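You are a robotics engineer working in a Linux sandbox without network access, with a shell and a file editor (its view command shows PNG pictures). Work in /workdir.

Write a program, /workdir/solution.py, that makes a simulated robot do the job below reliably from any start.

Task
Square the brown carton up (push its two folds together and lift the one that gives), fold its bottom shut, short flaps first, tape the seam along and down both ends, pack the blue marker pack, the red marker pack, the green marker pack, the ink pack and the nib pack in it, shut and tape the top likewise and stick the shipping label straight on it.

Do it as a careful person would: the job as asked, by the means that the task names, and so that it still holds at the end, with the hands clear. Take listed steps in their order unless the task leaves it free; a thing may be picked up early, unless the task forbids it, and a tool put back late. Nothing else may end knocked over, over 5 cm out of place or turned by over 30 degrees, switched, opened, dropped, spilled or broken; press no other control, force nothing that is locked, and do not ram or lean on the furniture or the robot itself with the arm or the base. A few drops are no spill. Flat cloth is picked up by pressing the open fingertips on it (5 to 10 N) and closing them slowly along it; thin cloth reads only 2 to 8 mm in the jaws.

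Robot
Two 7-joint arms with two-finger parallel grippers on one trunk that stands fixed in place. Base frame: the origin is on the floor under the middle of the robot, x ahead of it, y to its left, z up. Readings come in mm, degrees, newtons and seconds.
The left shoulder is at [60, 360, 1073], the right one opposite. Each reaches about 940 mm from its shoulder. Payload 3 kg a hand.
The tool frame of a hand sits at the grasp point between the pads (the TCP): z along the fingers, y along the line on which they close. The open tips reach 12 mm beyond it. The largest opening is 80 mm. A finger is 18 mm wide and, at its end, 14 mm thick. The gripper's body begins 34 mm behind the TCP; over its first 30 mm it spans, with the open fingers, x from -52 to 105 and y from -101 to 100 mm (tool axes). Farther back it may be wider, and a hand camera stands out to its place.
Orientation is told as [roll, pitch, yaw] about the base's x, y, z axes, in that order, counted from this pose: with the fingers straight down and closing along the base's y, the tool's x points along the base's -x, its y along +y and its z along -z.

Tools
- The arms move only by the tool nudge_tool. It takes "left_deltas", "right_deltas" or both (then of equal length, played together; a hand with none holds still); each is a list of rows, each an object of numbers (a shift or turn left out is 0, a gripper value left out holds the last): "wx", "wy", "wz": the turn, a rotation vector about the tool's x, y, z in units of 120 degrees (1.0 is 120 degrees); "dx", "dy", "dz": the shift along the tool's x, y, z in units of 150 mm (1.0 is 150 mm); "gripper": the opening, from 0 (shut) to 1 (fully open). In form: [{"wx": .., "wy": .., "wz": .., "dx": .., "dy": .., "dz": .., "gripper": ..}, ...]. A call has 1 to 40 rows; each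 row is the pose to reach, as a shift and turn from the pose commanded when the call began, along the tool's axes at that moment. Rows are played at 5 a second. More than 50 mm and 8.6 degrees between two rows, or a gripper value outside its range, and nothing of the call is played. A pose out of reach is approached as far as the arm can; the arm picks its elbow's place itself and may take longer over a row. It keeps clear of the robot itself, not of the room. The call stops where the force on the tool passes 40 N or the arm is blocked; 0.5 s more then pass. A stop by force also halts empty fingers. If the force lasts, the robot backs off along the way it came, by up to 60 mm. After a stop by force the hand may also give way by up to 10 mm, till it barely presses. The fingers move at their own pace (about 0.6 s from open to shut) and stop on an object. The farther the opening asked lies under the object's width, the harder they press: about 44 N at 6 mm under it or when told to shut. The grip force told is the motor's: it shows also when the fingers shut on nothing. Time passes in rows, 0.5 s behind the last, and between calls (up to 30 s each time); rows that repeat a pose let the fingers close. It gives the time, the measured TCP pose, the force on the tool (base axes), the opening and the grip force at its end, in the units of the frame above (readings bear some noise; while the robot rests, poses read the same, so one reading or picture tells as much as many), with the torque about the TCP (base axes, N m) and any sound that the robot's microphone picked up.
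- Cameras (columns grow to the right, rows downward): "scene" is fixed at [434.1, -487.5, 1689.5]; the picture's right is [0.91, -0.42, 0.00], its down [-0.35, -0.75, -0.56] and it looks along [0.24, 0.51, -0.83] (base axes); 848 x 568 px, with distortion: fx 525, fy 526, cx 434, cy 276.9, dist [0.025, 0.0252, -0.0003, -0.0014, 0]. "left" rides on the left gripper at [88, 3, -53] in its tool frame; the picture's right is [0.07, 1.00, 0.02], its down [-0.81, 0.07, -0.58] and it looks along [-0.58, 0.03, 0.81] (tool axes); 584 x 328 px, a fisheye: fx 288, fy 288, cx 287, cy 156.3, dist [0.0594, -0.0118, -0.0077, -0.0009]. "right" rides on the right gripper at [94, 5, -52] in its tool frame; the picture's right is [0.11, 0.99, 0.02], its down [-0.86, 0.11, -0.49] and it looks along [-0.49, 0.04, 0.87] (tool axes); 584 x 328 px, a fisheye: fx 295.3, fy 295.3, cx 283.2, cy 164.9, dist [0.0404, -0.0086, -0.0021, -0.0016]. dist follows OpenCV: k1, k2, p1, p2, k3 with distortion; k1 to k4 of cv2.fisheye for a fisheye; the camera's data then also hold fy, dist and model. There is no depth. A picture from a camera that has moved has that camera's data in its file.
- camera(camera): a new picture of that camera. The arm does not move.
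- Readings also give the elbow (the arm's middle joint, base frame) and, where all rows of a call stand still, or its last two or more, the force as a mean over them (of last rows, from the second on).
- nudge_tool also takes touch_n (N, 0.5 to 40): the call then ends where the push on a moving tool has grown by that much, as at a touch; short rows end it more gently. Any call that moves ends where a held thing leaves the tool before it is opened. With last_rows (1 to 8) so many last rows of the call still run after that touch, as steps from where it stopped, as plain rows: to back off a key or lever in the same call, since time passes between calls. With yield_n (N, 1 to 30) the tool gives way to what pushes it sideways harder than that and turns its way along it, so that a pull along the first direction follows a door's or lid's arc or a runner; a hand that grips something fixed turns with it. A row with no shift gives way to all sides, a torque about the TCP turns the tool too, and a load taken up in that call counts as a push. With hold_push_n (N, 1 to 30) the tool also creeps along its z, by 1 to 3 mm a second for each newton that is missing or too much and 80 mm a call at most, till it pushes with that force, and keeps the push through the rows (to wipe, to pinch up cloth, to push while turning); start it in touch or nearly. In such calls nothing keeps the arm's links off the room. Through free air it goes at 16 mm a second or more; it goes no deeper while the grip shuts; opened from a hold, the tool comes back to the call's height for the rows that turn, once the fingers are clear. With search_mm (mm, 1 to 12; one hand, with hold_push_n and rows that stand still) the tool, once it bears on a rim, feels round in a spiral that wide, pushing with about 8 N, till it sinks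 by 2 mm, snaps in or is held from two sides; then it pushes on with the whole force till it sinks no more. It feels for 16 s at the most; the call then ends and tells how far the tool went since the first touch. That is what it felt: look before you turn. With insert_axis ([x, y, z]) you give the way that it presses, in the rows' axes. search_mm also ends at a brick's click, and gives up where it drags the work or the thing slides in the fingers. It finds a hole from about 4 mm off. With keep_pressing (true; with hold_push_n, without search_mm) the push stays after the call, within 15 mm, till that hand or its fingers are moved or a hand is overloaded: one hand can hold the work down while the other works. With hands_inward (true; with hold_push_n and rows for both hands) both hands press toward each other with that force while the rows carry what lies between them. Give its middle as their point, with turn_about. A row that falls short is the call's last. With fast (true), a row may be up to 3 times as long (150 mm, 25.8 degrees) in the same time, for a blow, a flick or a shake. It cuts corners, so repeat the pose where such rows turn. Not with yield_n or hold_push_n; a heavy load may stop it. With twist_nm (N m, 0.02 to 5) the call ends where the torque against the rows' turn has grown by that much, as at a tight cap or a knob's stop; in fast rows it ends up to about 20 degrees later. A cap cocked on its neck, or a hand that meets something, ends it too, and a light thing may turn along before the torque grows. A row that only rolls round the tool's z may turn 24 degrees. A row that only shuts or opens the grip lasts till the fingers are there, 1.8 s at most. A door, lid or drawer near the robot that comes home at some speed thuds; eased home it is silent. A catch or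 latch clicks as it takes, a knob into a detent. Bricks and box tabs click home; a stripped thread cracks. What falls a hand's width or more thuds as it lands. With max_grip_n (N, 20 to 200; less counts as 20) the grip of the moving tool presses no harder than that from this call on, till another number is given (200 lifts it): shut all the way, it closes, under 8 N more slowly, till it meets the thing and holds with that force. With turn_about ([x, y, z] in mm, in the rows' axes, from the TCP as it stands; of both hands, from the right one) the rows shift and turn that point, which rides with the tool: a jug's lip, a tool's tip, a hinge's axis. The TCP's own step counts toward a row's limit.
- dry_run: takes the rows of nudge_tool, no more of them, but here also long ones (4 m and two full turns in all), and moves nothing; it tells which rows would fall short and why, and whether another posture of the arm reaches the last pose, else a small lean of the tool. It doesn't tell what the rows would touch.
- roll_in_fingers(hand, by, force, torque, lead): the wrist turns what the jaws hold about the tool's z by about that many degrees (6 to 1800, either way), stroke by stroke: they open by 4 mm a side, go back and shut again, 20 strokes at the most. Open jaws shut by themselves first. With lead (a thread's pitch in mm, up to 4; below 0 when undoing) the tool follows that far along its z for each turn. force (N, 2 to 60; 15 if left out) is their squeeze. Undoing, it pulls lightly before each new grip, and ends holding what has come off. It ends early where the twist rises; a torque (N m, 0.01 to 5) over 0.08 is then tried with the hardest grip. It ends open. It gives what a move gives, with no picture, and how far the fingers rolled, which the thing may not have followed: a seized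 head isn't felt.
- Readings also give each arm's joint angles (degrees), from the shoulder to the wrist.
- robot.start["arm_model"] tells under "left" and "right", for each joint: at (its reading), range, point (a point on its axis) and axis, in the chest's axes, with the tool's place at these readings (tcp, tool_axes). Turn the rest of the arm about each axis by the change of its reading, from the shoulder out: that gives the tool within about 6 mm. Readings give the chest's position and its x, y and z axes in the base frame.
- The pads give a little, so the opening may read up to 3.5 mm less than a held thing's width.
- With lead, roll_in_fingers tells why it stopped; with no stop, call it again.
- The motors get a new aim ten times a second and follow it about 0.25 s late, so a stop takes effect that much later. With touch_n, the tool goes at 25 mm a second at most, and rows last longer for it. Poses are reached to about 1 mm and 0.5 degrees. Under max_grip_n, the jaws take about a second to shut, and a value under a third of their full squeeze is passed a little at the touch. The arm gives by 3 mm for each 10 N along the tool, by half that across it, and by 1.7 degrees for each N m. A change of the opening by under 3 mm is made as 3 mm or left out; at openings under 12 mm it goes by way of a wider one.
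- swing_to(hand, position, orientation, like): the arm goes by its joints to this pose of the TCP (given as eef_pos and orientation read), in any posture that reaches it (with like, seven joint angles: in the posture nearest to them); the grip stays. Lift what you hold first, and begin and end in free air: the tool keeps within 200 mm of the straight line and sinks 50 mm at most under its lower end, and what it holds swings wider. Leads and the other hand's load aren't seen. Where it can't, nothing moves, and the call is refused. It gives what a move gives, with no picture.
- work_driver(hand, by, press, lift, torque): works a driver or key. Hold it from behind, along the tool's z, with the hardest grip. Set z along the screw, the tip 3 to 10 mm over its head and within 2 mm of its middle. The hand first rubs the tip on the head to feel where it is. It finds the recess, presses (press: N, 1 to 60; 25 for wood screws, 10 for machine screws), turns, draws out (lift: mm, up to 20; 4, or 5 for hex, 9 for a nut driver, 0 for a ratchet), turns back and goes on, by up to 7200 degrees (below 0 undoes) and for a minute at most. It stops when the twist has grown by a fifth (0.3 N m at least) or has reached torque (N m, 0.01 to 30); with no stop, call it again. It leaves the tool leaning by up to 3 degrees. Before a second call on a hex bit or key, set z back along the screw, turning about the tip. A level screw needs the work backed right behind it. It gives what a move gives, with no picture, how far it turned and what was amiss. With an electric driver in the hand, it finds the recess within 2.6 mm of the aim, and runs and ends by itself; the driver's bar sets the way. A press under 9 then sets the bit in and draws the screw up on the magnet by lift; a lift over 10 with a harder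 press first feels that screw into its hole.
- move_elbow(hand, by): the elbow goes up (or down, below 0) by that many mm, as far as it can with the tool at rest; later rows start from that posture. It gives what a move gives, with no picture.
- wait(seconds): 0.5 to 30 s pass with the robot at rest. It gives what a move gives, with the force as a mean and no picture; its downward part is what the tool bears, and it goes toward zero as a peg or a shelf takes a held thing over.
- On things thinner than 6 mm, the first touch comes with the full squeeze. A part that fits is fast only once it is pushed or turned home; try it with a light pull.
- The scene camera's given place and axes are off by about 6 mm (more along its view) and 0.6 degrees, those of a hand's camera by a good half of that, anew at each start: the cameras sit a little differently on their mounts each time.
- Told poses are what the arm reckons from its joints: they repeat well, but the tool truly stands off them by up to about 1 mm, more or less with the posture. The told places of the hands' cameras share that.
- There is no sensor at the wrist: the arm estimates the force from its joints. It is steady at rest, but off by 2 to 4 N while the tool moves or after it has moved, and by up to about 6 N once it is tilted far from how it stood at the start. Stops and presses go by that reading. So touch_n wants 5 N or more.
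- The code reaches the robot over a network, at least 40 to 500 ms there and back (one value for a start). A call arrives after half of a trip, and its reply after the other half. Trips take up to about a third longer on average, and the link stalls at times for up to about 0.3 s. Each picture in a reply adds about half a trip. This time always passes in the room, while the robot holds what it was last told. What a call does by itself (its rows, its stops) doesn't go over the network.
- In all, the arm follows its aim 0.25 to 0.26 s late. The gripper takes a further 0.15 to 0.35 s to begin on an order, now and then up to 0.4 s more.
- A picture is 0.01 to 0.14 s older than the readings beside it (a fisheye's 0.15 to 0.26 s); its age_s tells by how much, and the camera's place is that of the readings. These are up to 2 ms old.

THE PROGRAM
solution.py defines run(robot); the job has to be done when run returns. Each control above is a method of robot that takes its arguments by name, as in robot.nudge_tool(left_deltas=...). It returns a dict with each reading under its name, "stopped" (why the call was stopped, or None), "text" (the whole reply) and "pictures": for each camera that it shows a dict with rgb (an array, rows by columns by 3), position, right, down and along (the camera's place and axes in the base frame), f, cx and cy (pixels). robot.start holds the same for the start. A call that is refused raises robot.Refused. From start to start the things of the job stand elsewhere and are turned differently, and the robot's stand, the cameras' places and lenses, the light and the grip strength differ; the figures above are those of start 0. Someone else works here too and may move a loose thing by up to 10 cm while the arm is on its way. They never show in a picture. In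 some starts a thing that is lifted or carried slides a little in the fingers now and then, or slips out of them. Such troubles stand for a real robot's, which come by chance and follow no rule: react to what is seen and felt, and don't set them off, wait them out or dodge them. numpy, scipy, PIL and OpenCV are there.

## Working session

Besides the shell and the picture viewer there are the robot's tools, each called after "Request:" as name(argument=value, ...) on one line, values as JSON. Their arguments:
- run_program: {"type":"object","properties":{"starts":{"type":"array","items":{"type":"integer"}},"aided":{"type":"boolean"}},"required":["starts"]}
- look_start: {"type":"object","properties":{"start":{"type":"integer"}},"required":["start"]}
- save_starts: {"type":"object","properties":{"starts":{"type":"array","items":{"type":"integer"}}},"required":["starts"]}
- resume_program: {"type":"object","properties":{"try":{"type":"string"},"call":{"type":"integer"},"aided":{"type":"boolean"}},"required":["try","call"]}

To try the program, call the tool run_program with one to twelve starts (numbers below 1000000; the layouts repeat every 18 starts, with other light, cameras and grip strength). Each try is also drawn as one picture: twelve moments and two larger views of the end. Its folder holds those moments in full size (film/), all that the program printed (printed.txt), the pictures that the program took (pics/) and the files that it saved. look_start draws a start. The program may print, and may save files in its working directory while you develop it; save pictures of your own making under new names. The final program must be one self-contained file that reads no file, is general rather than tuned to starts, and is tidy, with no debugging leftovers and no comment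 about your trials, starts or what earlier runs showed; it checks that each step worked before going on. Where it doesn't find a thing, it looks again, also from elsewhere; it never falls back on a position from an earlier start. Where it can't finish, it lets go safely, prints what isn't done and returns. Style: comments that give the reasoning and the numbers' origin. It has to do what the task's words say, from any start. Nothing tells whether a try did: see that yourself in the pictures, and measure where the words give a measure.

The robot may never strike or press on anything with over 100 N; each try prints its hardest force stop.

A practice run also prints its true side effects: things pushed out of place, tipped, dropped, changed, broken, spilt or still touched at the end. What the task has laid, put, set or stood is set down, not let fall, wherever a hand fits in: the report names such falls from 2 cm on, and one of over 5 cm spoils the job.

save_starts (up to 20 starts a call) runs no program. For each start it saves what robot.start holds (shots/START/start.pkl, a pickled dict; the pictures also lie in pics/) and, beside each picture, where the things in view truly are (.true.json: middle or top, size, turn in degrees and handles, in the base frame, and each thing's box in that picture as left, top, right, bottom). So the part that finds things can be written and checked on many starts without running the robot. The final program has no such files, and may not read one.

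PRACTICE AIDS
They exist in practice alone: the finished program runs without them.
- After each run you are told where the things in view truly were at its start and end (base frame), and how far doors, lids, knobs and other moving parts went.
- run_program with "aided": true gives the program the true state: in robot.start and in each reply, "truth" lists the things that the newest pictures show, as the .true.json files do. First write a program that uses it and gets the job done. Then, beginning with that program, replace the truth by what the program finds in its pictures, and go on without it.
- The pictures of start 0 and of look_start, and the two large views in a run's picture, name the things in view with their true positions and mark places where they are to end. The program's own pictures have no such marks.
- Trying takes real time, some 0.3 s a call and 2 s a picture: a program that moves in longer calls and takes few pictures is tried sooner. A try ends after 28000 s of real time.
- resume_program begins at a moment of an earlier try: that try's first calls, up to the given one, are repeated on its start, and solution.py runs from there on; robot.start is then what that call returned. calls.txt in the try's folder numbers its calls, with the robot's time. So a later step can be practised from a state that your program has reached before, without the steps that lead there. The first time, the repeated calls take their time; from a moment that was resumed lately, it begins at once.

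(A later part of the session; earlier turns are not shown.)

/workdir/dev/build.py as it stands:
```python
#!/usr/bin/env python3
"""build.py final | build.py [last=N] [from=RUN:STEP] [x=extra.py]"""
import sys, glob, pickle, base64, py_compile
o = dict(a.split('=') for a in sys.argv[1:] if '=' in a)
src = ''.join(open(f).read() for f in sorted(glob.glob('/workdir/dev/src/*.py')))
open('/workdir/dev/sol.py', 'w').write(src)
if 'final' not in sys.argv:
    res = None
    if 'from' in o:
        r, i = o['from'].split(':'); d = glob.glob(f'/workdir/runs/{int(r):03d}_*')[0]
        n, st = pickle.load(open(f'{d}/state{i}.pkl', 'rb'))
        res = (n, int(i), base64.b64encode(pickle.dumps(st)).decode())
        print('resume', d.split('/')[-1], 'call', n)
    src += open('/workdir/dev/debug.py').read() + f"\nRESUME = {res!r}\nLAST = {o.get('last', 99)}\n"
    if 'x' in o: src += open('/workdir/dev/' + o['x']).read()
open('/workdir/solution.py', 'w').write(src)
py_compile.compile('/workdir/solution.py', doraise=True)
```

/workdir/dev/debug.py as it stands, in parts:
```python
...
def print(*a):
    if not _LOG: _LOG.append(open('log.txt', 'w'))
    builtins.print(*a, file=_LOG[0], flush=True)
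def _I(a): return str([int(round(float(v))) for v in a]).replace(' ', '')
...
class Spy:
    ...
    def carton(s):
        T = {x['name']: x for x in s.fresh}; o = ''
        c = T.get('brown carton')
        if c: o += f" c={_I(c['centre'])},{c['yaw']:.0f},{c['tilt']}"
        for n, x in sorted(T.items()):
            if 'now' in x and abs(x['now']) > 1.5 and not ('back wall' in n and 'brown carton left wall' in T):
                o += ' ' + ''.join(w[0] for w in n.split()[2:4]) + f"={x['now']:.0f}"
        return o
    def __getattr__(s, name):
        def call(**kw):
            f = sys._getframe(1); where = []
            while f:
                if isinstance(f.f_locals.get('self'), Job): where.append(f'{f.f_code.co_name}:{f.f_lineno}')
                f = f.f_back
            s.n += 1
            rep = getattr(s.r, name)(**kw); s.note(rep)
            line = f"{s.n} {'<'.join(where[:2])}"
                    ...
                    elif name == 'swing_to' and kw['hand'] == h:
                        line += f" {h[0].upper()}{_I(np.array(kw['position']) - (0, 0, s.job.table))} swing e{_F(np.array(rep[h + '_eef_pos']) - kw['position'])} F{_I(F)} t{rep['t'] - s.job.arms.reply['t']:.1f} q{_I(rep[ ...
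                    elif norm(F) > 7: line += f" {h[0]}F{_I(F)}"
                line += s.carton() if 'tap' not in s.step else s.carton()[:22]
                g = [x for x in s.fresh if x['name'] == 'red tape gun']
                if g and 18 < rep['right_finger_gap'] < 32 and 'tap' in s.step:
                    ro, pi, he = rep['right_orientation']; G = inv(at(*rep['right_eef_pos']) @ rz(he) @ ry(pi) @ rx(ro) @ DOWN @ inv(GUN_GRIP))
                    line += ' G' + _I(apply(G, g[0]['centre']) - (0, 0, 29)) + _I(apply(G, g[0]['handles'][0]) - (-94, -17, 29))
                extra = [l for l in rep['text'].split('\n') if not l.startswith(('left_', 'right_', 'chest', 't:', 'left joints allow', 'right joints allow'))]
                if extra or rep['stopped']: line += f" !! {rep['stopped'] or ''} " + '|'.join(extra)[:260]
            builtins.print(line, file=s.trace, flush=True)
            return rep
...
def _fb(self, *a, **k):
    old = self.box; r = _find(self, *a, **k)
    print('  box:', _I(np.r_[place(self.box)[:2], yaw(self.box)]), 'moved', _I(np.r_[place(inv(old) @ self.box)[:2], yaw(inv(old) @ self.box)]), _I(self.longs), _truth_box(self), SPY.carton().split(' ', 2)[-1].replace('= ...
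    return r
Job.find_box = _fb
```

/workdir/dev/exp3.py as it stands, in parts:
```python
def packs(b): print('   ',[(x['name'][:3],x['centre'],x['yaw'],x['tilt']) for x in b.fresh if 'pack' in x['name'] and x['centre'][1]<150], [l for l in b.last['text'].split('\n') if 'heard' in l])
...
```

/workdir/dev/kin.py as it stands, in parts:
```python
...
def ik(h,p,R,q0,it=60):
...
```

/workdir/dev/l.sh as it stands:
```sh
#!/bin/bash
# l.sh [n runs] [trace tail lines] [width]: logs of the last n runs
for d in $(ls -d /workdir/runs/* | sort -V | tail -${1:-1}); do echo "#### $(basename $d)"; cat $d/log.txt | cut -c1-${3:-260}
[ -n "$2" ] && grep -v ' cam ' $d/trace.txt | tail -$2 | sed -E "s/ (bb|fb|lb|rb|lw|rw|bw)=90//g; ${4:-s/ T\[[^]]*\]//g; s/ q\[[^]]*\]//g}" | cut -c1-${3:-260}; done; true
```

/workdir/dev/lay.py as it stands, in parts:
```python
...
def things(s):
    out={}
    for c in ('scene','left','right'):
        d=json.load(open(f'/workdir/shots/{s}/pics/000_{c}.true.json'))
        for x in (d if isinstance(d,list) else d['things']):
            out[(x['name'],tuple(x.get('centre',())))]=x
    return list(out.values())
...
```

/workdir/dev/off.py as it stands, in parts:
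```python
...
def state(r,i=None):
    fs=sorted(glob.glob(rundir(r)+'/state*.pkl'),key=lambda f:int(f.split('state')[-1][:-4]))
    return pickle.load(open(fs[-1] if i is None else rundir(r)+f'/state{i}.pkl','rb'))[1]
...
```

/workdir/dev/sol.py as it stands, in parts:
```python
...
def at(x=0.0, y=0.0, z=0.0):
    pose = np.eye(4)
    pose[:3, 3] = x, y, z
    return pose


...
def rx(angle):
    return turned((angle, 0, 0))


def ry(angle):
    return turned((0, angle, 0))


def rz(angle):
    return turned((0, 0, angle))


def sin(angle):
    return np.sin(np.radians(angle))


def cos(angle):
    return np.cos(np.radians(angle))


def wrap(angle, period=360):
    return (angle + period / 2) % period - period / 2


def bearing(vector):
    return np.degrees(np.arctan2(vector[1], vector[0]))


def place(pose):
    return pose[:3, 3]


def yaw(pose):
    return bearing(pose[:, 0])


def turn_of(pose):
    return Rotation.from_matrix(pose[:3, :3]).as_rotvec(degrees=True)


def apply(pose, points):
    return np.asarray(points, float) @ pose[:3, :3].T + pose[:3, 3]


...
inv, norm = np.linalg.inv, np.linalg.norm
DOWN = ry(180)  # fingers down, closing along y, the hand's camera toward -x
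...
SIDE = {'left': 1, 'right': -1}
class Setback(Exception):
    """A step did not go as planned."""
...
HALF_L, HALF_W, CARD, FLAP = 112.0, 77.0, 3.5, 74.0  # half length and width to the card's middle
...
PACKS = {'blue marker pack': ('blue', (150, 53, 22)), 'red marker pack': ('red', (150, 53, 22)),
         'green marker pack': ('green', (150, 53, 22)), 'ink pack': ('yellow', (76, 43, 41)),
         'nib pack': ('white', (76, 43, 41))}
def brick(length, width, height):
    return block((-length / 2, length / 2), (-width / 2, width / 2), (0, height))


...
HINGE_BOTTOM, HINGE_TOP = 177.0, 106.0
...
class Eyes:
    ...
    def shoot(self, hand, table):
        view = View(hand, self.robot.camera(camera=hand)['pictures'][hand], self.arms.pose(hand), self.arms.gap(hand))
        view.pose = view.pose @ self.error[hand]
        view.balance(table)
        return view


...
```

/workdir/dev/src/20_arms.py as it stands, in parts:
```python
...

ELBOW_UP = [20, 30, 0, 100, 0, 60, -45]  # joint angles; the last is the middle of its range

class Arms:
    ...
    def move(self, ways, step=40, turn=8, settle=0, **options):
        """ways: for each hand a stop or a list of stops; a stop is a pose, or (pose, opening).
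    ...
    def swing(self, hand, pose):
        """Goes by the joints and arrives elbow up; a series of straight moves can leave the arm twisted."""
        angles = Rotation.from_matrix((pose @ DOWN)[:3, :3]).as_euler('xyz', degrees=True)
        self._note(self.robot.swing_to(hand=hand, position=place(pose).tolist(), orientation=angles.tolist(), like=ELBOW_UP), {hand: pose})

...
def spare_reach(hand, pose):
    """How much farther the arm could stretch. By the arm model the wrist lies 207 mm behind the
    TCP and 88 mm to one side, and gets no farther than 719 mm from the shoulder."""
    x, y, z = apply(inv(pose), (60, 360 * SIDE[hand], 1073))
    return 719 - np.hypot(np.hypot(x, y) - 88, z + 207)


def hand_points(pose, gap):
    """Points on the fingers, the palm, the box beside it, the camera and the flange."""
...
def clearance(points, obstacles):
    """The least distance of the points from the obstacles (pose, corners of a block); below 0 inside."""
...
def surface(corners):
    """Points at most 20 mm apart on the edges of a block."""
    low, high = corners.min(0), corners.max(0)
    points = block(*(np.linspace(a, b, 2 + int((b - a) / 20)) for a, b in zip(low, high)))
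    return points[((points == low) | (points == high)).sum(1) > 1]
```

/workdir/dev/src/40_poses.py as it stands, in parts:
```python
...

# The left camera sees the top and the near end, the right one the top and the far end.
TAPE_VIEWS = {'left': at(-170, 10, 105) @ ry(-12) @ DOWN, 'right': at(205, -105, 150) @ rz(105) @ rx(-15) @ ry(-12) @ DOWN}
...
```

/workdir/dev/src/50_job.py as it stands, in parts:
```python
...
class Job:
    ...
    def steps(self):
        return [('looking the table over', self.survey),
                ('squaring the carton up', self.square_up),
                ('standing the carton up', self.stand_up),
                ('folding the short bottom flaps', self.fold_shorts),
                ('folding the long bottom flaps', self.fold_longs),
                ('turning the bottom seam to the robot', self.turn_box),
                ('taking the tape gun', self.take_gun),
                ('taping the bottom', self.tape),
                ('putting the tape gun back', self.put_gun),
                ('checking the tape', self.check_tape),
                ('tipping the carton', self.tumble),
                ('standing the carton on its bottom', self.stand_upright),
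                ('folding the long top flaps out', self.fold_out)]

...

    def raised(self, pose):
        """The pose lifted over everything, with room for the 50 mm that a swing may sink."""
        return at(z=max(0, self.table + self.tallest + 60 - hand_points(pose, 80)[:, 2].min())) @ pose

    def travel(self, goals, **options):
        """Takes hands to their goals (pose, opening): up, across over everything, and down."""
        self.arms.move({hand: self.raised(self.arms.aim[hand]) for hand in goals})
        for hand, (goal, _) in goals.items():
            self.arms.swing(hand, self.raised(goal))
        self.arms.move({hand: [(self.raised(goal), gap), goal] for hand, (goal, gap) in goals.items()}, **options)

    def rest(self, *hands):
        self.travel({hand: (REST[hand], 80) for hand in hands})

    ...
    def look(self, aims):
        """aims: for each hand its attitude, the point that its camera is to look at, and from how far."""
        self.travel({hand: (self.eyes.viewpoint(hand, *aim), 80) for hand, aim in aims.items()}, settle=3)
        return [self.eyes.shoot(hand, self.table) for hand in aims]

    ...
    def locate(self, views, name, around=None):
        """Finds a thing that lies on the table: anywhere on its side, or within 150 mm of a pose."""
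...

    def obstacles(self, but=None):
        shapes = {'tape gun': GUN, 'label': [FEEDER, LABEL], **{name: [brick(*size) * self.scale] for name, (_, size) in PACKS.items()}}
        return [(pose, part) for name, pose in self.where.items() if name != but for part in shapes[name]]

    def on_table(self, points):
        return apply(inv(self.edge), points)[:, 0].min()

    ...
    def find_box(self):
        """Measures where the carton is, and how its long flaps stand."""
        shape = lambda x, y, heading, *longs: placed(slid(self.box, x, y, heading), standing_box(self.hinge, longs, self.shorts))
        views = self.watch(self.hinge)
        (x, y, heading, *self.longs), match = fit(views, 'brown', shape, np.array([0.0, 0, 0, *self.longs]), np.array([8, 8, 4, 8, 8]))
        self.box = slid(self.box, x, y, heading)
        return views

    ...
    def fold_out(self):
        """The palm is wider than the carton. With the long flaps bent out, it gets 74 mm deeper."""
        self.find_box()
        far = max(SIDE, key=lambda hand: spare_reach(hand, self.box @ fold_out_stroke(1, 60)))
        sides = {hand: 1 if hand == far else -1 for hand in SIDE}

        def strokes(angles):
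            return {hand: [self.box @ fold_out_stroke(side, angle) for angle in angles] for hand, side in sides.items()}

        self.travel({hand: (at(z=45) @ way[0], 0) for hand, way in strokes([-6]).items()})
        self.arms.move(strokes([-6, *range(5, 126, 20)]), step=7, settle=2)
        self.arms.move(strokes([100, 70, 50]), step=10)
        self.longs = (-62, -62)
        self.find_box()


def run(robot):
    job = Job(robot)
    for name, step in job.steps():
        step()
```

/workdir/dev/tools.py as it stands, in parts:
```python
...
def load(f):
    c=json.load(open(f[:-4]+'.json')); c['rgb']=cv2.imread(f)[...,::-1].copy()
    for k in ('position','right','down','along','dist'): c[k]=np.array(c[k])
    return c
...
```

```bash
cd /workdir
cat > dev/t4.py <<'E'
from off import *
from lay import things
for s in range(18):
    T=[x for x in things(s) if x['name'].endswith('pack')]
    z=T[0]['foot_top_z'][0]
    o=f'{s}:'
    for x in sorted(T,key=lambda x:(x['name']!='marker pack',x['centre'][0])):
        P=lambda x: at(*x['centre'][:2],z)@rz(x['yaw'])
        mk=x['name']=='marker pack'
        k=1.06/(x['size'][0]/(150 if mk else 76))
        ob=[(P(y),brick(*y['size'])*k) for y in T if y is not x and (mk or y['name']!='marker pack')]
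        L,w,h=np.array(x['size'])*k
        r=[]
        for e in (0,180):
            Q=P(x)@rz(e)
            G=Q@at(L/2-12 if mk else 0,0,h)@ry(20*mk)@DOWN
            r.append((wrap(yaw(Q)),max(min(p,clearance(hand_points(G,w+2*p),ob)) for p in np.arange(0,9,.5)),spare_reach('left',G)))
        r.sort()
        o+=f" {x['name'][0]}"+(f"[{r[0][1]:.0f},{r[1][1]:.0f}|{r[0][2]:.0f},{r[1][2]:.0f}]" if mk else f"[{r[0][1]:.0f}|{r[0][2]:.0f}]")
    print(o)
E
cd dev && python3 t4.py
```

```text
0: m[8,2|293,278] m[4,2|166,234] m[6,4|83,156] i[8|59] n[8|10]
1: m[8,7|196,261] m[7,2|84,187] m[-2,2|4,121] i[8|10] n[8|-14]
2: m[8,4|268,239] m[-1,5|182,161] m[-2,-2|122,74] i[8|29] n[8|-27]
3: m[7,8|241,231] m[8,4|166,125] m[8,4|61,35] n[8|110] i[8|-5]
4: m[8,8|213,245] m[8,8|106,164] m[-2,5|4,62] n[8|-38] i[8|-29]
5: m[8,8|211,231] m[8,5|125,75] m[6,2|21,16] n[8|-59] i[8|-67]
6: m[8,8|220,228] m[8,0|144,116] m[6,4|2,88] n[8|-0] i[8|-57]
7: m[3,8|198,282] m[8,-3|153,132] m[5,-3|36,88] n[8|19] i[8|-35]
8: m[4,8|282,242] m[3,4|211,158] m[3,4|139,76] i[8|-12] n[8|-21]
9: m[8,5|230,234] m[4,5|122,163] m[5,7|46,78] i[8|-24] n[8|-57]
10: m[8,8|209,136] m[8,5|121,34] m[8,-3|-11,-13] n[8|-46] i[8|-78]
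11: m[8,8|243,292] m[6,1|134,234] m[-1,6|51,150] i[8|37] n[8|20]
12: m[8,1|310,190] m[3,0|200,133] m[3,5|141,43] i[8|27] n[8|-4]
13: m[3,8|209,220] m[0,1|120,160] m[1,-1|64,68] n[8|16] i[8|-79]
14: m[-1,8|221,244] m[-1,-1|175,132] m[8,-1|64,81] n[8|-24] i[8|-26]
15: m[8,8|201,235] m[8,3|83,174] m[1,8|41,95] n[8|-46] i[8|-30]
16: m[-1,8|179,253] m[-0,8|127,154] m[-2,8|20,60] i[8|-8] n[8|-39]
17: m[8,8|201,214] m[8,4|112,132] m[6,3|20,64] n[8|-50] i[8|-42]
```

```bash
cd /workdir && python3 - <<'P'
p='dev/src/40_poses.py'; s=open(p).read()
s=s.replace('''# The left camera sees the top''','''# The palm is wider than the carton and stops on its rim, with the TCP this high over the table.
DEEPEST = HINGE_TOP + 4 - 34

# Blue and red lie side by side, green on blue, ink and nibs on red. For each pack: how far from its
# end it is held, the hand's place along the seam (camera and palm have to pass the short flaps), its
# side, its heading (11 degrees bring a marker pack's far end to the wall), and the packs below it.
BERTHS = {'blue marker pack': (12, 48, 1, -11, 0), 'red marker pack': (12, -48, -1, 169, 0),
          'green marker pack': (12, 50, 1, -11, 1), 'ink pack': (44, -50, -1, 169, 1), 'nib pack': (57, 7, -1, -11, 1)}


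def packing_poses(name, scale):
    """The hand on the pack as it lies, and in the carton. A marker pack is taken at a slant, so that
    its far end has come down when the upright hand is as deep as it gets."""
    inset, along, side, heading, below = BERTHS[name]
    length, width, height = np.array(PACKS[name][1]) * scale
    span = length - inset * scale
    above = DEEPEST - 2 * CARD - below * 22 * scale - height
    slant = np.degrees(np.arcsin(above / span)) if 'marker' in name else 0
    # 47 mm from the middle, the finger's thick root just clears the wall.
    return at(span - length / 2, 0, height) @ ry(slant) @ DOWN, at(along, side * (47 - width / 2), DEEPEST) @ rz(heading) @ DOWN


def shifting_grips(size, to_shoulder):
    """Holds anywhere along a pack, upright or leaning toward the shoulder for reach. The higher
    fingertip stays 10 mm under the pack's top."""
    length, width, height = size
    for lean, along in itertools.product((0, 7, 14, 20, 25, 30), (0, 0.17, -0.17, 0.34, -0.34)):
        roll, pitch = -lean * sin(to_shoulder), lean * cos(to_shoulder)
        yield at(along * length, 0, height - 10 + 12 * cos(lean) - abs(width / 2 * sin(roll))) @ rx(roll) @ ry(pitch) @ DOWN


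# The left camera sees the top''')
open(p,'w').write(s)

p='dev/src/50_job.py'; s=open(p).read()
s=s.replace('''self.fold_out)]''','''self.fold_out),
                *((f'packing the {name}', lambda name=name: self.pack(name)) for name in PACKS)]''')
s=s.replace('''    def raised(self, pose):
        """The pose lifted over everything, with room for the 50 mm that a swing may sink."""
        return at(z=max(0, self.table + self.tallest + 60 - hand_points(pose, 80)[:, 2].min())) @ pose

    def travel(self, goals, **options):
        """Takes hands to their goals (pose, opening): up, across over everything, and down."""
        self.arms.move({hand: self.raised(self.arms.aim[hand]) for hand in goals})
        for hand, (goal, _) in goals.items():
            self.arms.swing(hand, self.raised(goal))
        self.arms.move({hand: [(self.raised(goal), gap), goal] for hand, (goal, gap) in goals.items()}, **options)
''','''    def travel(self, goals, hang=0, **options):
        """Takes hands to their goals (pose, opening): up, across over everything, and down. There is
        room for a load that hangs this far below the fingers, and for the 50 mm that a swing may sink."""
        def raised(pose):
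            return at(z=max(0, self.table + self.tallest + hang + 60 - hand_points(pose, 80)[:, 2].min())) @ pose

        low = [hand for hand in goals if not np.allclose(raised(self.arms.aim[hand]), self.arms.aim[hand])]
        if low:
            self.arms.move({hand: raised(self.arms.aim[hand]) for hand in low})
        for hand, (goal, _) in goals.items():
            self.arms.swing(hand, raised(goal))
        self.arms.move({hand: [(raised(goal), gap), goal] for hand, (goal, gap) in goals.items()}, **options)
''')
s=s.replace('''        self.longs = (-62, -62)
        self.find_box()
''','''        self.longs = (-62, -62)
        self.find_box()

    def size(self, name):
        return np.array(PACKS[name][1]) * self.scale

    def hindrances(self, *but):
        """What a hand at the packs has to keep off: the other things, the open carton and the table."""
        return self.obstacles(*but) + [(self.box, brick(2 * HALF_L + 10, 2 * HALF_W, self.tallest)),
                                       (self.box, brick(2 * HALF_L, 2 * (HALF_W + FLAP), 145)),
                                       (at(z=self.table - 50), brick(4000, 4000, 48))]

    def best_grip(self, name, pack, shifting=False, without=None):
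        """The hold with the most room, as (room in mm, pose, opening). Room is the least of: the play
        of the open jaws, the distance from other things, and what is left of reach and wrist turn."""
        hindrances, options = self.hindrances(name, without), []
        outward = bearing(place(pack) - SHOULDER['left'])
        for end in (pack, pack @ rz(180)):
            wrist = 160 - abs(wrap(yaw(end) - outward - ELBOW_UP[6]))
            grips = shifting_grips(self.size(name), outward + 180 - yaw(end)) if shifting else packing_poses(name, self.scale)[:1]
            for grip, play in itertools.product(grips, (6, 4, 3, 2, 1)):
                pose, gap = end @ grip, self.size(name)[1] + 2 * play
                room = min(play, clearance(hand_points(pose, gap), hindrances), spare_reach('left', pose) - 4, wrist)
                options.append((room + wrist / 400, pose, gap))
        return max(options, key=lambda option: option[0])

    def find_packs(self):
        names = [name for name in PACKS if name in self.where]
        middle = np.mean([place(self.where[name]) for name in names], axis=0)
        views = [view for heading in (-90, -20) for view in self.look({'left': (rz(heading) @ ry(10) @ DOWN, middle * (0.92, 1, 1), 360)})]
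        self.where.update({name: self.locate(views, name) for name in names})

    def pick(self, name, shifting=False):
        _, grip, gap = self.best_grip(name, self.where[name], shifting)
        self.travel({'left': (at(z=90) @ grip, 80)}, settle=3)
        before = self.where[name]
        self.where[name] = self.locate([self.eyes.shoot('left', self.table)], name, before)
        if norm(place(self.where[name] - before)) > 10:
            raise Setback(f'the {name} has been moved')
        _, grip, gap = self.best_grip(name, self.where[name], shifting)
        print('grip', _, gap, turn_of(inv(self.where[name]) @ grip @ DOWN))
        self.arms.move({'left': (at(z=25) @ grip, gap)}, step=20, settle=1)
        self.arms.move({'left': grip}, step=5, touch_n=10)
        if abs(self.arms.grip('left', 0, max_grip_n=20) - self.size(name)[1]) > 8 + 10 * shifting:
            raise Setback(f'the fingers missed the {name}')
        self.arms.move({'left': at(z=60) @ grip}, step=12)
        return grip

    def shift_pack(self, name, keep_free):
        """Sets a pack down at the nearest place where the hand can take it as packing needs."""
        start, rim = self.where[name], surface(brick(*self.size(name)))
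        hindrances = self.hindrances(name) + keep_free
        grip = packing_poses(name, self.scale)[0]
        grip = max((start @ grip, start @ rz(180) @ grip), key=lambda pose: pose[1, 0])

        def merit(shift):
            points = apply(shift @ start, rim)
            room = min(clearance(points, hindrances) - 14, self.on_table(points) - 10, spare_reach('left', shift @ grip) - 15,
                       clearance(hand_points(shift @ grip, 70), hindrances))
            return min(room, 12) - 0.01 * norm(place(shift))

        shift = max((at(x, y) for x in range(-360, 121, 20) for y in range(-160, 161, 20) if place(start)[1] + y < 520), key=merit)
        print('shift', name, place(shift), merit(shift))
        grip = self.pick(name, shifting=True)
        self.arms.move({'left': at(z=60) @ shift @ grip}, step=20)
        self.arms.move({'left': shift @ grip}, step=10, settle=1)
        self.arms.grip('left', self.arms.gap('left') + 12)
        self.where[name] = shift @ start

    def pack(self, name):
        for attempt in range(4):
            self.find_packs()
            if attempt == 3 or self.best_grip(name, self.where[name])[0] > 2.5:
                break
            if self.best_grip(name, self.where[name], True)[0] > 2.5:
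                self.shift_pack(name, [])
            else:
                others = [other for other in PACKS if other in self.where and other != name] or [name]
                self.shift_pack(max(others, key=lambda other: min(self.best_grip(other, self.where[other], True)[0],
                                                                  self.best_grip(name, self.where[name], True, other)[0])),
                                [(self.where[name], brick(*self.size(name) + (0, 160, 0)))])
        self.pick(name)
        berth = self.box @ packing_poses(name, self.scale)[1]
        self.travel({'left': (at(z=130) @ berth, None)}, hang=40)
        self.arms.move({'left': at(z=25) @ berth}, step=10)
        self.arms.move({'left': at(z=12) @ berth}, step=4)
        self.arms.move({'left': berth}, step=4, settle=1)
        self.arms.grip('left', self.size(name)[1] + 4, max_grip_n=200)
        self.arms.move({'left': at(z=40) @ berth}, step=6)
        del self.where[name]
        self.find_box()
''')
s=s.replace("def obstacles(self, but=None):","def obstacles(self, *but):").replace("if name != but for part","if name not in but for part")
open(p,'w').write(s)

p='dev/src/20_arms.py'; s=open(p).read()
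s=s.replace("(60, 360 * SIDE[hand], 1073))","SHOULDER[hand])").replace("ELBOW_UP = [","SHOULDER = {hand: np.array([60, 360 * side, 1073]) for hand, side in SIDE.items()}\nELBOW_UP = [")
s=s.replace('''        angles = Rotation''','''        if np.allclose(pose, self.aim[hand]):
            return
        angles = Rotation''')
open(p,'w').write(s)

p='dev/debug.py'; s=open(p).read()
s=s.replace('''                extra = [l for''','''                if 'packing' in s.step: line += s.packs()
                extra = [l for''')
s=s.replace('''    def __getattr__(s, name):''','''    def packs(s):
        o = ''; c = [x for x in s.fresh if x['name'] == 'brown carton inside']
        B = s.job.box
        for x in s.fresh:
            if x['name'].endswith(' pack'):
                p = apply(inv(B), x['centre'])
                if abs(p[0]) < 120 and abs(p[1]) < 90: o += f" {x['name'][0]}{_I(np.r_[p, wrap(x['yaw'] - yaw(B), 180), x.get('tilt', 0), x['foot_top_z'][1] - s.job.table])}"
        return o
    def __getattr__(s, name):''')
s=s.replace(".replace('=90', ''))\n    return r",".replace('=90', ''), SPY.packs())\n    return r")
open(p,'w').write(s)
P
python3 dev/build.py from=58:13
```

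```text
resume 058_start42 call 179
```

Request:
resume_program(try="058_start42", call=179, aided=true)

```text
start 42: the program ran to its end; ended at 537 s after 42 calls; force stops 0; side effects: order pack is still touched; marker pack was let fall 3 cm into its place; picture: runs/059_start42/film.png
truly, at the start (base frame, mm): brown carton middle [697.0, 68.0, 746.0], turned -93.0 degrees; marker pack middle [612.0, 304.0, 755.0], turned -94.0 degrees; brown carton inside top [652.0, 70.0, 822.0], turned -93.0 degrees; marker pack middle [799.0, 295.0, 755.0], turned -76.0 degrees; marker pack middle [705.0, 258.0, 755.0], turned -105.0 degrees; ink pack middle [911.0, 237.0, 764.0], turned -113.0 degrees; nib pack middle [862.0, 393.0, 764.0], turned -84.0 degrees; shipping label middle [869.0, -442.0, 819.0], turned -85.0 degrees; brown carton right bottom flap middle [603.0, -113.0, 748.0], turned to -0.0 degrees (shut 90.0, open 0.0); brown carton back bottom flap middle [601.0, -78.0, 755.0], turned to 0.0 degrees (shut 90.0, open 0.0); brown carton right wall middle [688.0, -117.0, 748.0], turned to 2.0 degrees (shut 90.0, open 0.0); brown carton back wall middle [690.0, -82.0, 755.0], turned to 178.0 degrees (shut 90.0, open 0.0); red tape gun middle [691.0, -283.0, 773.0], turned -8.0 degrees; brown carton right top flap middle [773.0, -121.0, 748.0], turned to -0.0 degrees (shut 90.0, open 0.0); brown carton back top flap middle [779.0, -86.0, 755.0], turned to 0.0 degrees (shut 90.0, open 0.0); brown carton front bottom flap middle [608.0, 72.0, 746.0], turned to 0.0 degrees (shut 90.0, open 0.0)
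truly, at the end (base frame, mm): brown carton middle [572.0, -51.0, 796.0], turned 90.0 degrees; marker pack middle [679.0, -50.0, 762.0], turned -101.0 degrees; brown carton inside top [649.0, -51.0, 752.0], turned 90.0 degrees; marker pack middle [799.0, 295.0, 1028.0], turned -76.0 degrees; marker pack middle [705.0, 258.0, 755.0], turned -105.0 degrees; ink pack middle [911.0, 237.0, 764.0], turned -113.0 degrees; nib pack middle [862.0, 393.0, 764.0], turned -84.0 degrees; shipping label middle [869.0, -442.0, 819.0], turned -85.0 degrees; brown carton left top flap middle [650.0, -162.0, 881.0], turned to 0.0 degrees (shut 90.0, open 0.0); brown carton front top flap middle [539.0, -51.0, 866.0], turned to -60.1 degrees (shut 90.0, open 0.0); brown carton right top flap middle [649.0, 61.0, 881.0], turned to 0.2 degrees (shut 90.0, open 0.0); brown carton right wall middle [649.0, 61.0, 796.0], turned to 89.9 degrees (shut 90.0, open 0.0); brown carton left wall middle [650.0, -162.0, 796.0], turned to 89.9 degrees (shut 90.0, open 0.0); brown carton back top flap middle [761.0, -50.0, 863.0], turned to -64.8 degrees (shut 90.0, open 0.0)
truly, parts that move: brown carton right bottom flap turns from 90 (shut) to 0 (open) degrees: -0 at the start, -0 to 89.8 on the way, 89.8 at the end; brown carton back bottom flap turns from 90 (shut) to 0 (open) degrees: 0 at the start, 0 to 90.2 on the way, 90.1 at the end; brown carton right wall turns from 90 (shut) to 0 (open) degrees: 2 at the start, 2 to 89.9 on the way, 89.9 at the end; brown carton back wall turns from 90 (shut) to 0 (open) degrees: 178 at the start, 90.1 to 178 on the way, 90.1 at the end; brown carton right top flap turns from 90 (shut) to 0 (open) degrees: -0 at the start, -0 to 0.2 on the way,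 0.2 at the end; brown carton back top flap turns from 90 (shut) to 0 (open) degrees: 0 at the start, -123.4 to 1.4 on the way, -64.8 at the end; brown carton front bottom flap turns from 90 (shut) to 0 (open) degrees: 0 at the start, 0 to 90.1 on the way, 90 at the end; brown carton left bottom flap turns from 90 (shut) to 0 (open) degrees: 89.9 at the start, 89.8 to 89.9 on the way, 89.8 at the end
```

```bash
cd /workdir && dev/l.sh 1 6 300
```

```text
#### 059_start42
== 13 packing the blue marker pack call=179 t=462 real=0 c=[571,-50,796],90,90 bt=-65 ft=-60 lw=90 rw=90
  blue marker pack: [612,305,86] err [0.4,0.7,0.6,0.1]
  red marker pack: [798,296,104] err [-0.6,1.0,0.6,0.3]
  green marker pack: [706,258,75] err [0.6,0.0,0.6,-0.1]
  ink pack: [910,236,66] err [-1.0,-0.6,0.6,-1.1]
  nib pack: [858,392,99] err [-4.5,-0.8,0.6,2.8]
  blue marker pack: [613,303,85] err [0.7,-1.3,0.6,-0.5]
grip 6.290980193349636 62.1139111661459 [-33.8   0.  176.8]
  box: [649,-50,-90] moved [0,1,0] [-62,-67] err [-0.3,-0.2,2.6,0.4] bt=-65 ft=-60 lw rw  m[0,30,17,-11,0,28]
== 14 packing the red marker pack call=206 t=510 real=37 c=[572,-51,796],90,90 bt=-65 ft=-60 lw=90 rw=90
  red marker pack: [798,295,104] err [-0.9,0.5,0.6,0.2]
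  green marker pack: [706,258,75] err [1.1,0.4,0.6,-0.0]
  ink pack: [910,236,67] err [-1.2,-0.9,0.6,-0.5]
  nib pack: [860,393,96] err [-2.2,-0.2,0.6,-0.1]
  red marker pack: [798,297,104] err [-1.0,2.0,0.6,0.1]
grip 4.8385683259858805 62.1139111661459 [-0.  21.7  0. ]
FAILED 221 Refused('it found no way there; nothing moved') ion.py", line 1109, in pack
    self.travel({'left': (at(z=130) @ berth, None)}, hang=40)
    ~~~~~~~~~~~^^^^^^^^^^^^^^^^^^^^^^^^^^^^^^^^^^^^^^^^^^^^^^
  File "solution.py", line 671, in travel
    self.arms.swing(hand, raised(goal))
    ~~~~~~~~~~~~~~~^^^^^^^^^^^^^^^^^^^^
  File "solution.py", line 209, in swing
    self._note(self.robot.swing_to(hand=hand, position=place(pose).tolist(), orientation=angles.tolist(), like=ELBOW_UP), {hand: pose})
               ~~~~~~~~~~~~~~~~~~~^^^^^^^^^^^^^^^^^^^^^^^^^^^^^^^^^^^^^^^^^^^^^^^^^^^^^^^^^^^^^^^^^^^^^^^^^^^^^^^^^^^^^^
  File "solution.py", line 1169, in call
    rep = getattr(s.r, name)(**kw); s.note(rep)
           ~~~~~~~~~~~~^^
Refused: it found no way there; nothing moved

214 travel:672<pick:1060 L[783,353,111] e[-0.2,0.1,-0.0] F[-1,-1,0] g79.8 c=[572,-51,796],90,90 bt=-65 ft=-60 m[0,30,17,-11,0,28]
216 pick:1067<pack:1107 L[783,355,46] e[0.0,0.1,-0.5] F[-1,0,1] g61.8 c=[572,-51,796],90,90 bt=-65 ft=-60 m[0,30,17,-11,0,28]
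217 pick:1068<pack:1107 L[783,355,21] e[0.0,-0.1,-0.2] F[-1,-2,1] g61.8 c=[572,-51,796],90,90 ft=-60 m[0,30,17,-11,0,28]
218 pick:1069<pack:1107 L[783,355,21] e[0.1,-0.2,-0.3] F[-1,-2,1] g49.8 c=[572,-51,796],90,90 ft=-60 m[0,30,17,-11,0,28]
219 pick:1071<pack:1107 L[783,355,81] e[0.1,0.3,0.1] F[-1,-1,-1] g49.8 c=[572,-51,796],90,90 bt=-65 ft=-60 m[0,30,17,-11,0,28]
220 travel:669<pack:1109 L[783,355,294] e[0.1,-0.3,-0.0] F[0,1,0] g49.8 c=[572,-51,796],90,90 bt=-65 ft=-60 m[0,30,17,-11,0,28]
```

```bash
cd /workdir && grep -v ' cam ' runs/059_start42/trace.txt | sed -E 's/ T\[[^]]*\]//g; s/ c=\[/ [/; s/ (bb|fb|lb|rb|lw|rw|bw)=90//g' | awk '$1>=193 && $1<=201 || $1>=212' | cut -c1-210; cd dev; python3 - <<'E'
from off import *
import kin
st=state(59); B=st['job']['box']
for z in (294,76):
  P=B@at(-48,-22,z)@rz(169)@DOWN
  print(kin.ik('left',place(P),P[:3,:3],[20,30,0,100,0,60,-190]))
E
```

```text
193 travel:669<pack:1109 L[608,243,294] e[-0.3,0.3,1.0] F[0,-1,-1] g49.8 q[31,7,-13,115,-22,65,-66] [571,-50,796],90,90 bt=-65 ft=-60
194 travel:671<pack:1109 L[669,-98,292] swing e[0.4,-0.4,0.3] F[0,-1,0] t2.8 q[36,45,2,56,-1,79,-63] [571,-50,796],90,90 bt=-65 ft=-60 m[-4,33,259,-11,22,296]
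195 travel:672<pack:1109 L[669,-98,206] e[0.6,-0.2,0.7] F[-1,0,0] g49.8 q[36,47,2,65,-2,68,-63] [571,-50,796],90,90 bt=-65 ft=-60 m[-4,33,174,-11,22,211]
196 pack:1110<<lambda>:657 L[669,-98,101] e[0.1,0.0,0.3] F[0,-1,0] g49.8 q[35,55,2,67,-3,58,-63] [571,-50,796],90,90 bt=-65 ft=-60 m[-4,32,69,-11,22,106]
197 pack:1111<<lambda>:657 L[669,-98,88] e[0.1,0.0,-0.2] F[-2,-1,1] g49.8 q[35,56,2,67,-3,57,-63] [571,-50,796],90,90 bt=-65 ft=-60 m[-4,32,55,-11,22,92]
198 pack:1112<<lambda>:657 L[669,-98,76] e[0.8,-0.1,0.8] F[0,-1,4] g49.8 q[35,57,2,67,-3,56,-62] [571,-50,797],90,90 bt=-78 m[-4,33,44,-11,22,81]
199 pack:1113<<lambda>:657 L[669,-98,76] e[-0.4,0.1,1.0] F[0,-1,2] g53.7 q[35,57,3,67,-3,56,-63] [573,-51,798],90,90 bt=-77 m[0,32,17,-11,0,29]
200 pack:1114<<lambda>:657 L[669,-98,116] e[-0.3,-0.3,0.6] F[0,1,0] g53.7 q[35,53,3,68,-3,59,-63] [572,-51,796],90,90 bt=-65 ft=-60 m[0,32,17,-11,0,28]
201 travel:669<look:691 L[669,-98,252] e[0.2,0.1,-0.1] F[0,0,-1] g53.7 q[34,46,4,61,-3,73,-63] [572,-51,796],90,90 bt=-65 ft=-60 m[0,32,17,-11,0,28]
213 travel:671<pick:1060 L[783,353,254] swing e[0.4,-0.5,-0.0] F[0,2,0] t4.0 q[30,44,-49,81,56,74,76] [572,-51,796],90,90 bt=-65 ft=-60 m[0,30,17,-11,0,28]
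214 travel:672<pick:1060 L[783,353,111] e[-0.2,0.1,-0.0] F[-1,-1,0] g79.8 q[27,54,-42,84,64,64,68] [572,-51,796],90,90 bt=-65 ft=-60 m[0,30,17,-11,0,28]
216 pick:1067<pack:1107 L[783,355,46] e[0.0,0.1,-0.5] F[-1,0,1] g61.8 q[24,60,-38,81,66,60,66] [572,-51,796],90,90 bt=-65 ft=-60 m[0,30,17,-11,0,28]
217 pick:1068<pack:1107 L[783,355,21] e[0.0,-0.1,-0.2] F[-1,-2,1] g61.8 q[24,63,-38,80,69,60,64] [572,-51,796],90,90 ft=-60 m[0,30,17,-11,0,28]
218 pick:1069<pack:1107 L[783,355,21] e[0.1,-0.2,-0.3] F[-1,-2,1] g49.8 q[24,63,-38,80,69,59,64] [572,-51,796],90,90 ft=-60 m[0,30,17,-11,0,28]
219 pick:1071<pack:1107 L[783,355,81] e[0.1,0.3,0.1] F[-1,-1,-1] g49.8 q[26,56,-40,83,65,62,67] [572,-51,796],90,90 bt=-65 ft=-60 m[0,30,17,-11,0,28]
220 travel:669<pack:1109 L[783,355,294] e[0.1,-0.3,-0.0] F[0,1,0] g49.8 q[30,42,-50,78,54,78,78] [572,-51,796],90,90 bt=-65 ft=-60 m[0,30,17,-11,0,28]
(array([ -21.4,   74.2,   97.4,   86.1,  -74.6,   98.2, -209. ]), np.float64(0.0056765047011183446), np.float64(4.778447175129132))
(array([ -20.1,   75.4,   71.9,   92.7,  -75.5,   71.8, -209. ]), np.float64(0.003355576339130163), np.float64(3.614798218756307))
```

```bash
cd /workdir && cat > dev/x.py <<'E'

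def extra(job):
    a = job.arms; a.reply = SPY.start; a.aim = {h: a.pose(h) for h in SIDE}
    home = a.aim['left']
    def tr(name, P, hand='left'):
        try:
            a.swing(hand, P); print(name, 'ok', _I(a.reply[hand + '_joint angles'])); return True
        except Exception as e: print(name, repr(e))
    B = job.box
    for z, hd in ((294, 160), (294, 150), (294, 130), (350, 169), (250, 169)):
        if tr((z, hd), B @ at(-48, -22, z) @ rz(hd) @ DOWN):
            tr('then', B @ at(-48, -22, 294) @ rz(169) @ DOWN)
            tr('back', home)
    job.rest('right')
    tr('right away', B @ at(-48, -22, 294) @ rz(169) @ DOWN)
E
python3 dev/build.py from=59:14 last=14 x=x.py
```

```text
resume 059_start42 call 206
```

Request:
resume_program(try="059_start42", call=220, aided=true)

```text
start 42: the program ran to its end; ended at 564 s after 12 calls; force stops 0; side effects: order pack is still touched; marker pack was let fall 3 cm into its place; picture: runs/060_start42/film.png
truly, at the start (base frame, mm): brown carton middle [697.0, 68.0, 746.0], turned -93.0 degrees; marker pack middle [612.0, 304.0, 755.0], turned -94.0 degrees; brown carton inside top [652.0, 70.0, 822.0], turned -93.0 degrees; marker pack middle [799.0, 295.0, 755.0], turned -76.0 degrees; marker pack middle [705.0, 258.0, 755.0], turned -105.0 degrees; ink pack middle [911.0, 237.0, 764.0], turned -113.0 degrees; nib pack middle [862.0, 393.0, 764.0], turned -84.0 degrees; shipping label middle [869.0, -442.0, 819.0], turned -85.0 degrees; brown carton right bottom flap middle [603.0, -113.0, 748.0], turned to -0.0 degrees (shut 90.0, open 0.0); brown carton back bottom flap middle [601.0, -78.0, 755.0], turned to 0.0 degrees (shut 90.0, open 0.0); brown carton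 right wall middle [688.0, -117.0, 748.0], turned to 2.0 degrees (shut 90.0, open 0.0); brown carton back wall middle [690.0, -82.0, 755.0], turned to 178.0 degrees (shut 90.0, open 0.0); red tape gun middle [691.0, -283.0, 773.0], turned -8.0 degrees; brown carton right top flap middle [773.0, -121.0, 748.0], turned to -0.0 degrees (shut 90.0, open 0.0); brown carton back top flap middle [779.0, -86.0, 755.0], turned to 0.0 degrees (shut 90.0, open 0.0); brown carton front bottom flap middle [608.0, 72.0, 746.0], turned to 0.0 degrees (shut 90.0, open 0.0)
truly, at the end (base frame, mm): brown carton middle [572.0, -51.0, 796.0], turned 90.0 degrees; marker pack middle [679.0, -50.0, 762.0], turned -101.0 degrees; brown carton inside top [649.0, -51.0, 752.0], turned 90.0 degrees; marker pack middle [617.0, -54.0, 1006.0], turned -100.0 degrees; marker pack middle [705.0, 258.0, 755.0], turned -105.0 degrees; ink pack middle [911.0, 237.0, 764.0], turned -113.0 degrees; nib pack middle [862.0, 393.0, 764.0], turned -84.0 degrees; shipping label middle [869.0, -442.0, 819.0], turned -85.0 degrees; brown carton right top flap middle [649.0, 61.0, 881.0], turned to 0.2 degrees (shut 90.0, open 0.0); brown carton front top flap middle [539.0, -51.0, 866.0], turned to -60.1 degrees (shut 90.0, open 0.0); brown carton left top flap middle [650.0, -162.0, 881.0], turned to 0.0 degrees (shut 90.0, open 0.0); brown carton back top flap middle [761.0, -50.0, 863.0], turned to -64.8 degrees (shut 90.0, open 0.0); brown carton right wall middle [649.0, 61.0, 796.0], turned to 89.9 degrees (shut 90.0, open 0.0); brown carton back wall middle [726.0, -50.0, 796.0], turned to 90.1 degrees (shut 90.0, open 0.0); brown carton right bottom flap middle [649.0, 23.0, 749.0], turned to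 89.8 degrees (shut 90.0, open 0.0); brown carton left wall middle [650.0, -162.0, 796.0], turned to 89.9 degrees (shut 90.0, open 0.0)
truly, parts that move: brown carton right bottom flap turns from 90 (shut) to 0 (open) degrees: -0 at the start, -0 to 89.8 on the way, 89.8 at the end; brown carton back bottom flap turns from 90 (shut) to 0 (open) degrees: 0 at the start, 0 to 90.2 on the way, 90.1 at the end; brown carton right wall turns from 90 (shut) to 0 (open) degrees: 2 at the start, 2 to 89.9 on the way, 89.9 at the end; brown carton back wall turns from 90 (shut) to 0 (open) degrees: 178 at the start, 90.1 to 178 on the way, 90.1 at the end; brown carton right top flap turns from 90 (shut) to 0 (open) degrees: -0 at the start, -0 to 0.2 on the way, 0.2 at the end; brown carton back top flap turns from 90 (shut) to 0 (open) degrees: 0 at the start, -78 to 0 on the way, -64.8 at the end; brown carton front bottom flap turns from 90 (shut) to 0 (open) degrees: 0 at the start, 0 to 90.1 on the way, 90 at the end; brown carton left top flap turns from 90 (shut) to 0 (open) degrees: 0 at the start, 0 to 0 on the way, 0 at the end
```

```bash
cd /workdir && dev/l.sh 1
```

```text
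#### 060_start42
== end call=206 t=510 real=0 c=[572,-51,796],90,90 bt=-65 ft=-60 lw=90 rw=90
(294, 160) ok [-94,-78,79,86,79,102,68]
then ok [-94,-76,81,86,77,100,77]
back Refused('it found no way there; nothing moved')
(294, 150) Refused('it found no way there; nothing moved')
(294, 130) Refused('it found no way there; nothing moved')
(350, 169) ok [-96,-70,80,81,72,103,80]
then ok [-93,-73,83,86,74,98,78]
back ok [33,45,-57,78,59,81,76]
(250, 169) Refused('it found no way there; nothing moved')
right away ok [-93,-73,84,86,73,97,78]
```

```bash
cd /workdir && python3 -c "
import pickle; s=pickle.load(open('shots/6/start.pkl','rb')); print([k for k in s]); print(s['arm_model']['left']); print({k:v for k,v in s['arm_model'].items() if k not in ('left','right')}); print(s['chest position'] if 'chest position' in s else '')"
```

```text
['stopped', 'text', 't', 'left_eef_pos', 'left_orientation', 'left_wrist_force', 'left_torque', 'left_finger_gap', 'left_grip_force', 'left_joint angles', 'left_elbow', 'right_eef_pos', 'right_orientation', 'right_wrist_force', 'right_torque', 'right_finger_gap', 'right_grip_force', 'right_joint angles', 'right_elbow', 'chest position', 'chest axes', 'pictures', 'arm_model']
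{'at': [-3.12, -13.82, -0.55, 141.99, -0.17, 51.82, -3.55], 'range': [[-164.0, 164.0], [-99.0, 99.0], [-164.0, 164.0], [6.0, 174.0], [-164.0, 164.0], [-33.0, 179.0], [-209.0, 119.0]], 'point': [[60.0, 360.0, 0.0], [60.0, 360.0, 0.0], [-15.4, 355.9, 306.8], [64.6, 361.0, 326.6], [416.7, 383.2, 154.1], [416.7, 383.2, 154.1], [504.6, 388.6, 47.1]], 'axis': [[0.0, 0.0, -1.0], [-0.0545, 0.9985, 0.0], [0.2386, 0.013, -0.971], [-0.0638, 0.998, -0.0023], [-0.7846, -0.0487, 0.618], [-0.062, 0.9981, 0.0], [-0.0001, 0.0, 1.0]], 'slides': [False, False, False, False, False, False, False], 'tcp': [504.6, 388.6, -52.9], 'tool_axes': [[-1.0, 0.0, -0.0001], [0.0, 1.0, 0.0], [0.0001, 0.0, -1.0]]}
{}
[0.1, -0.1, 1072.8]
```

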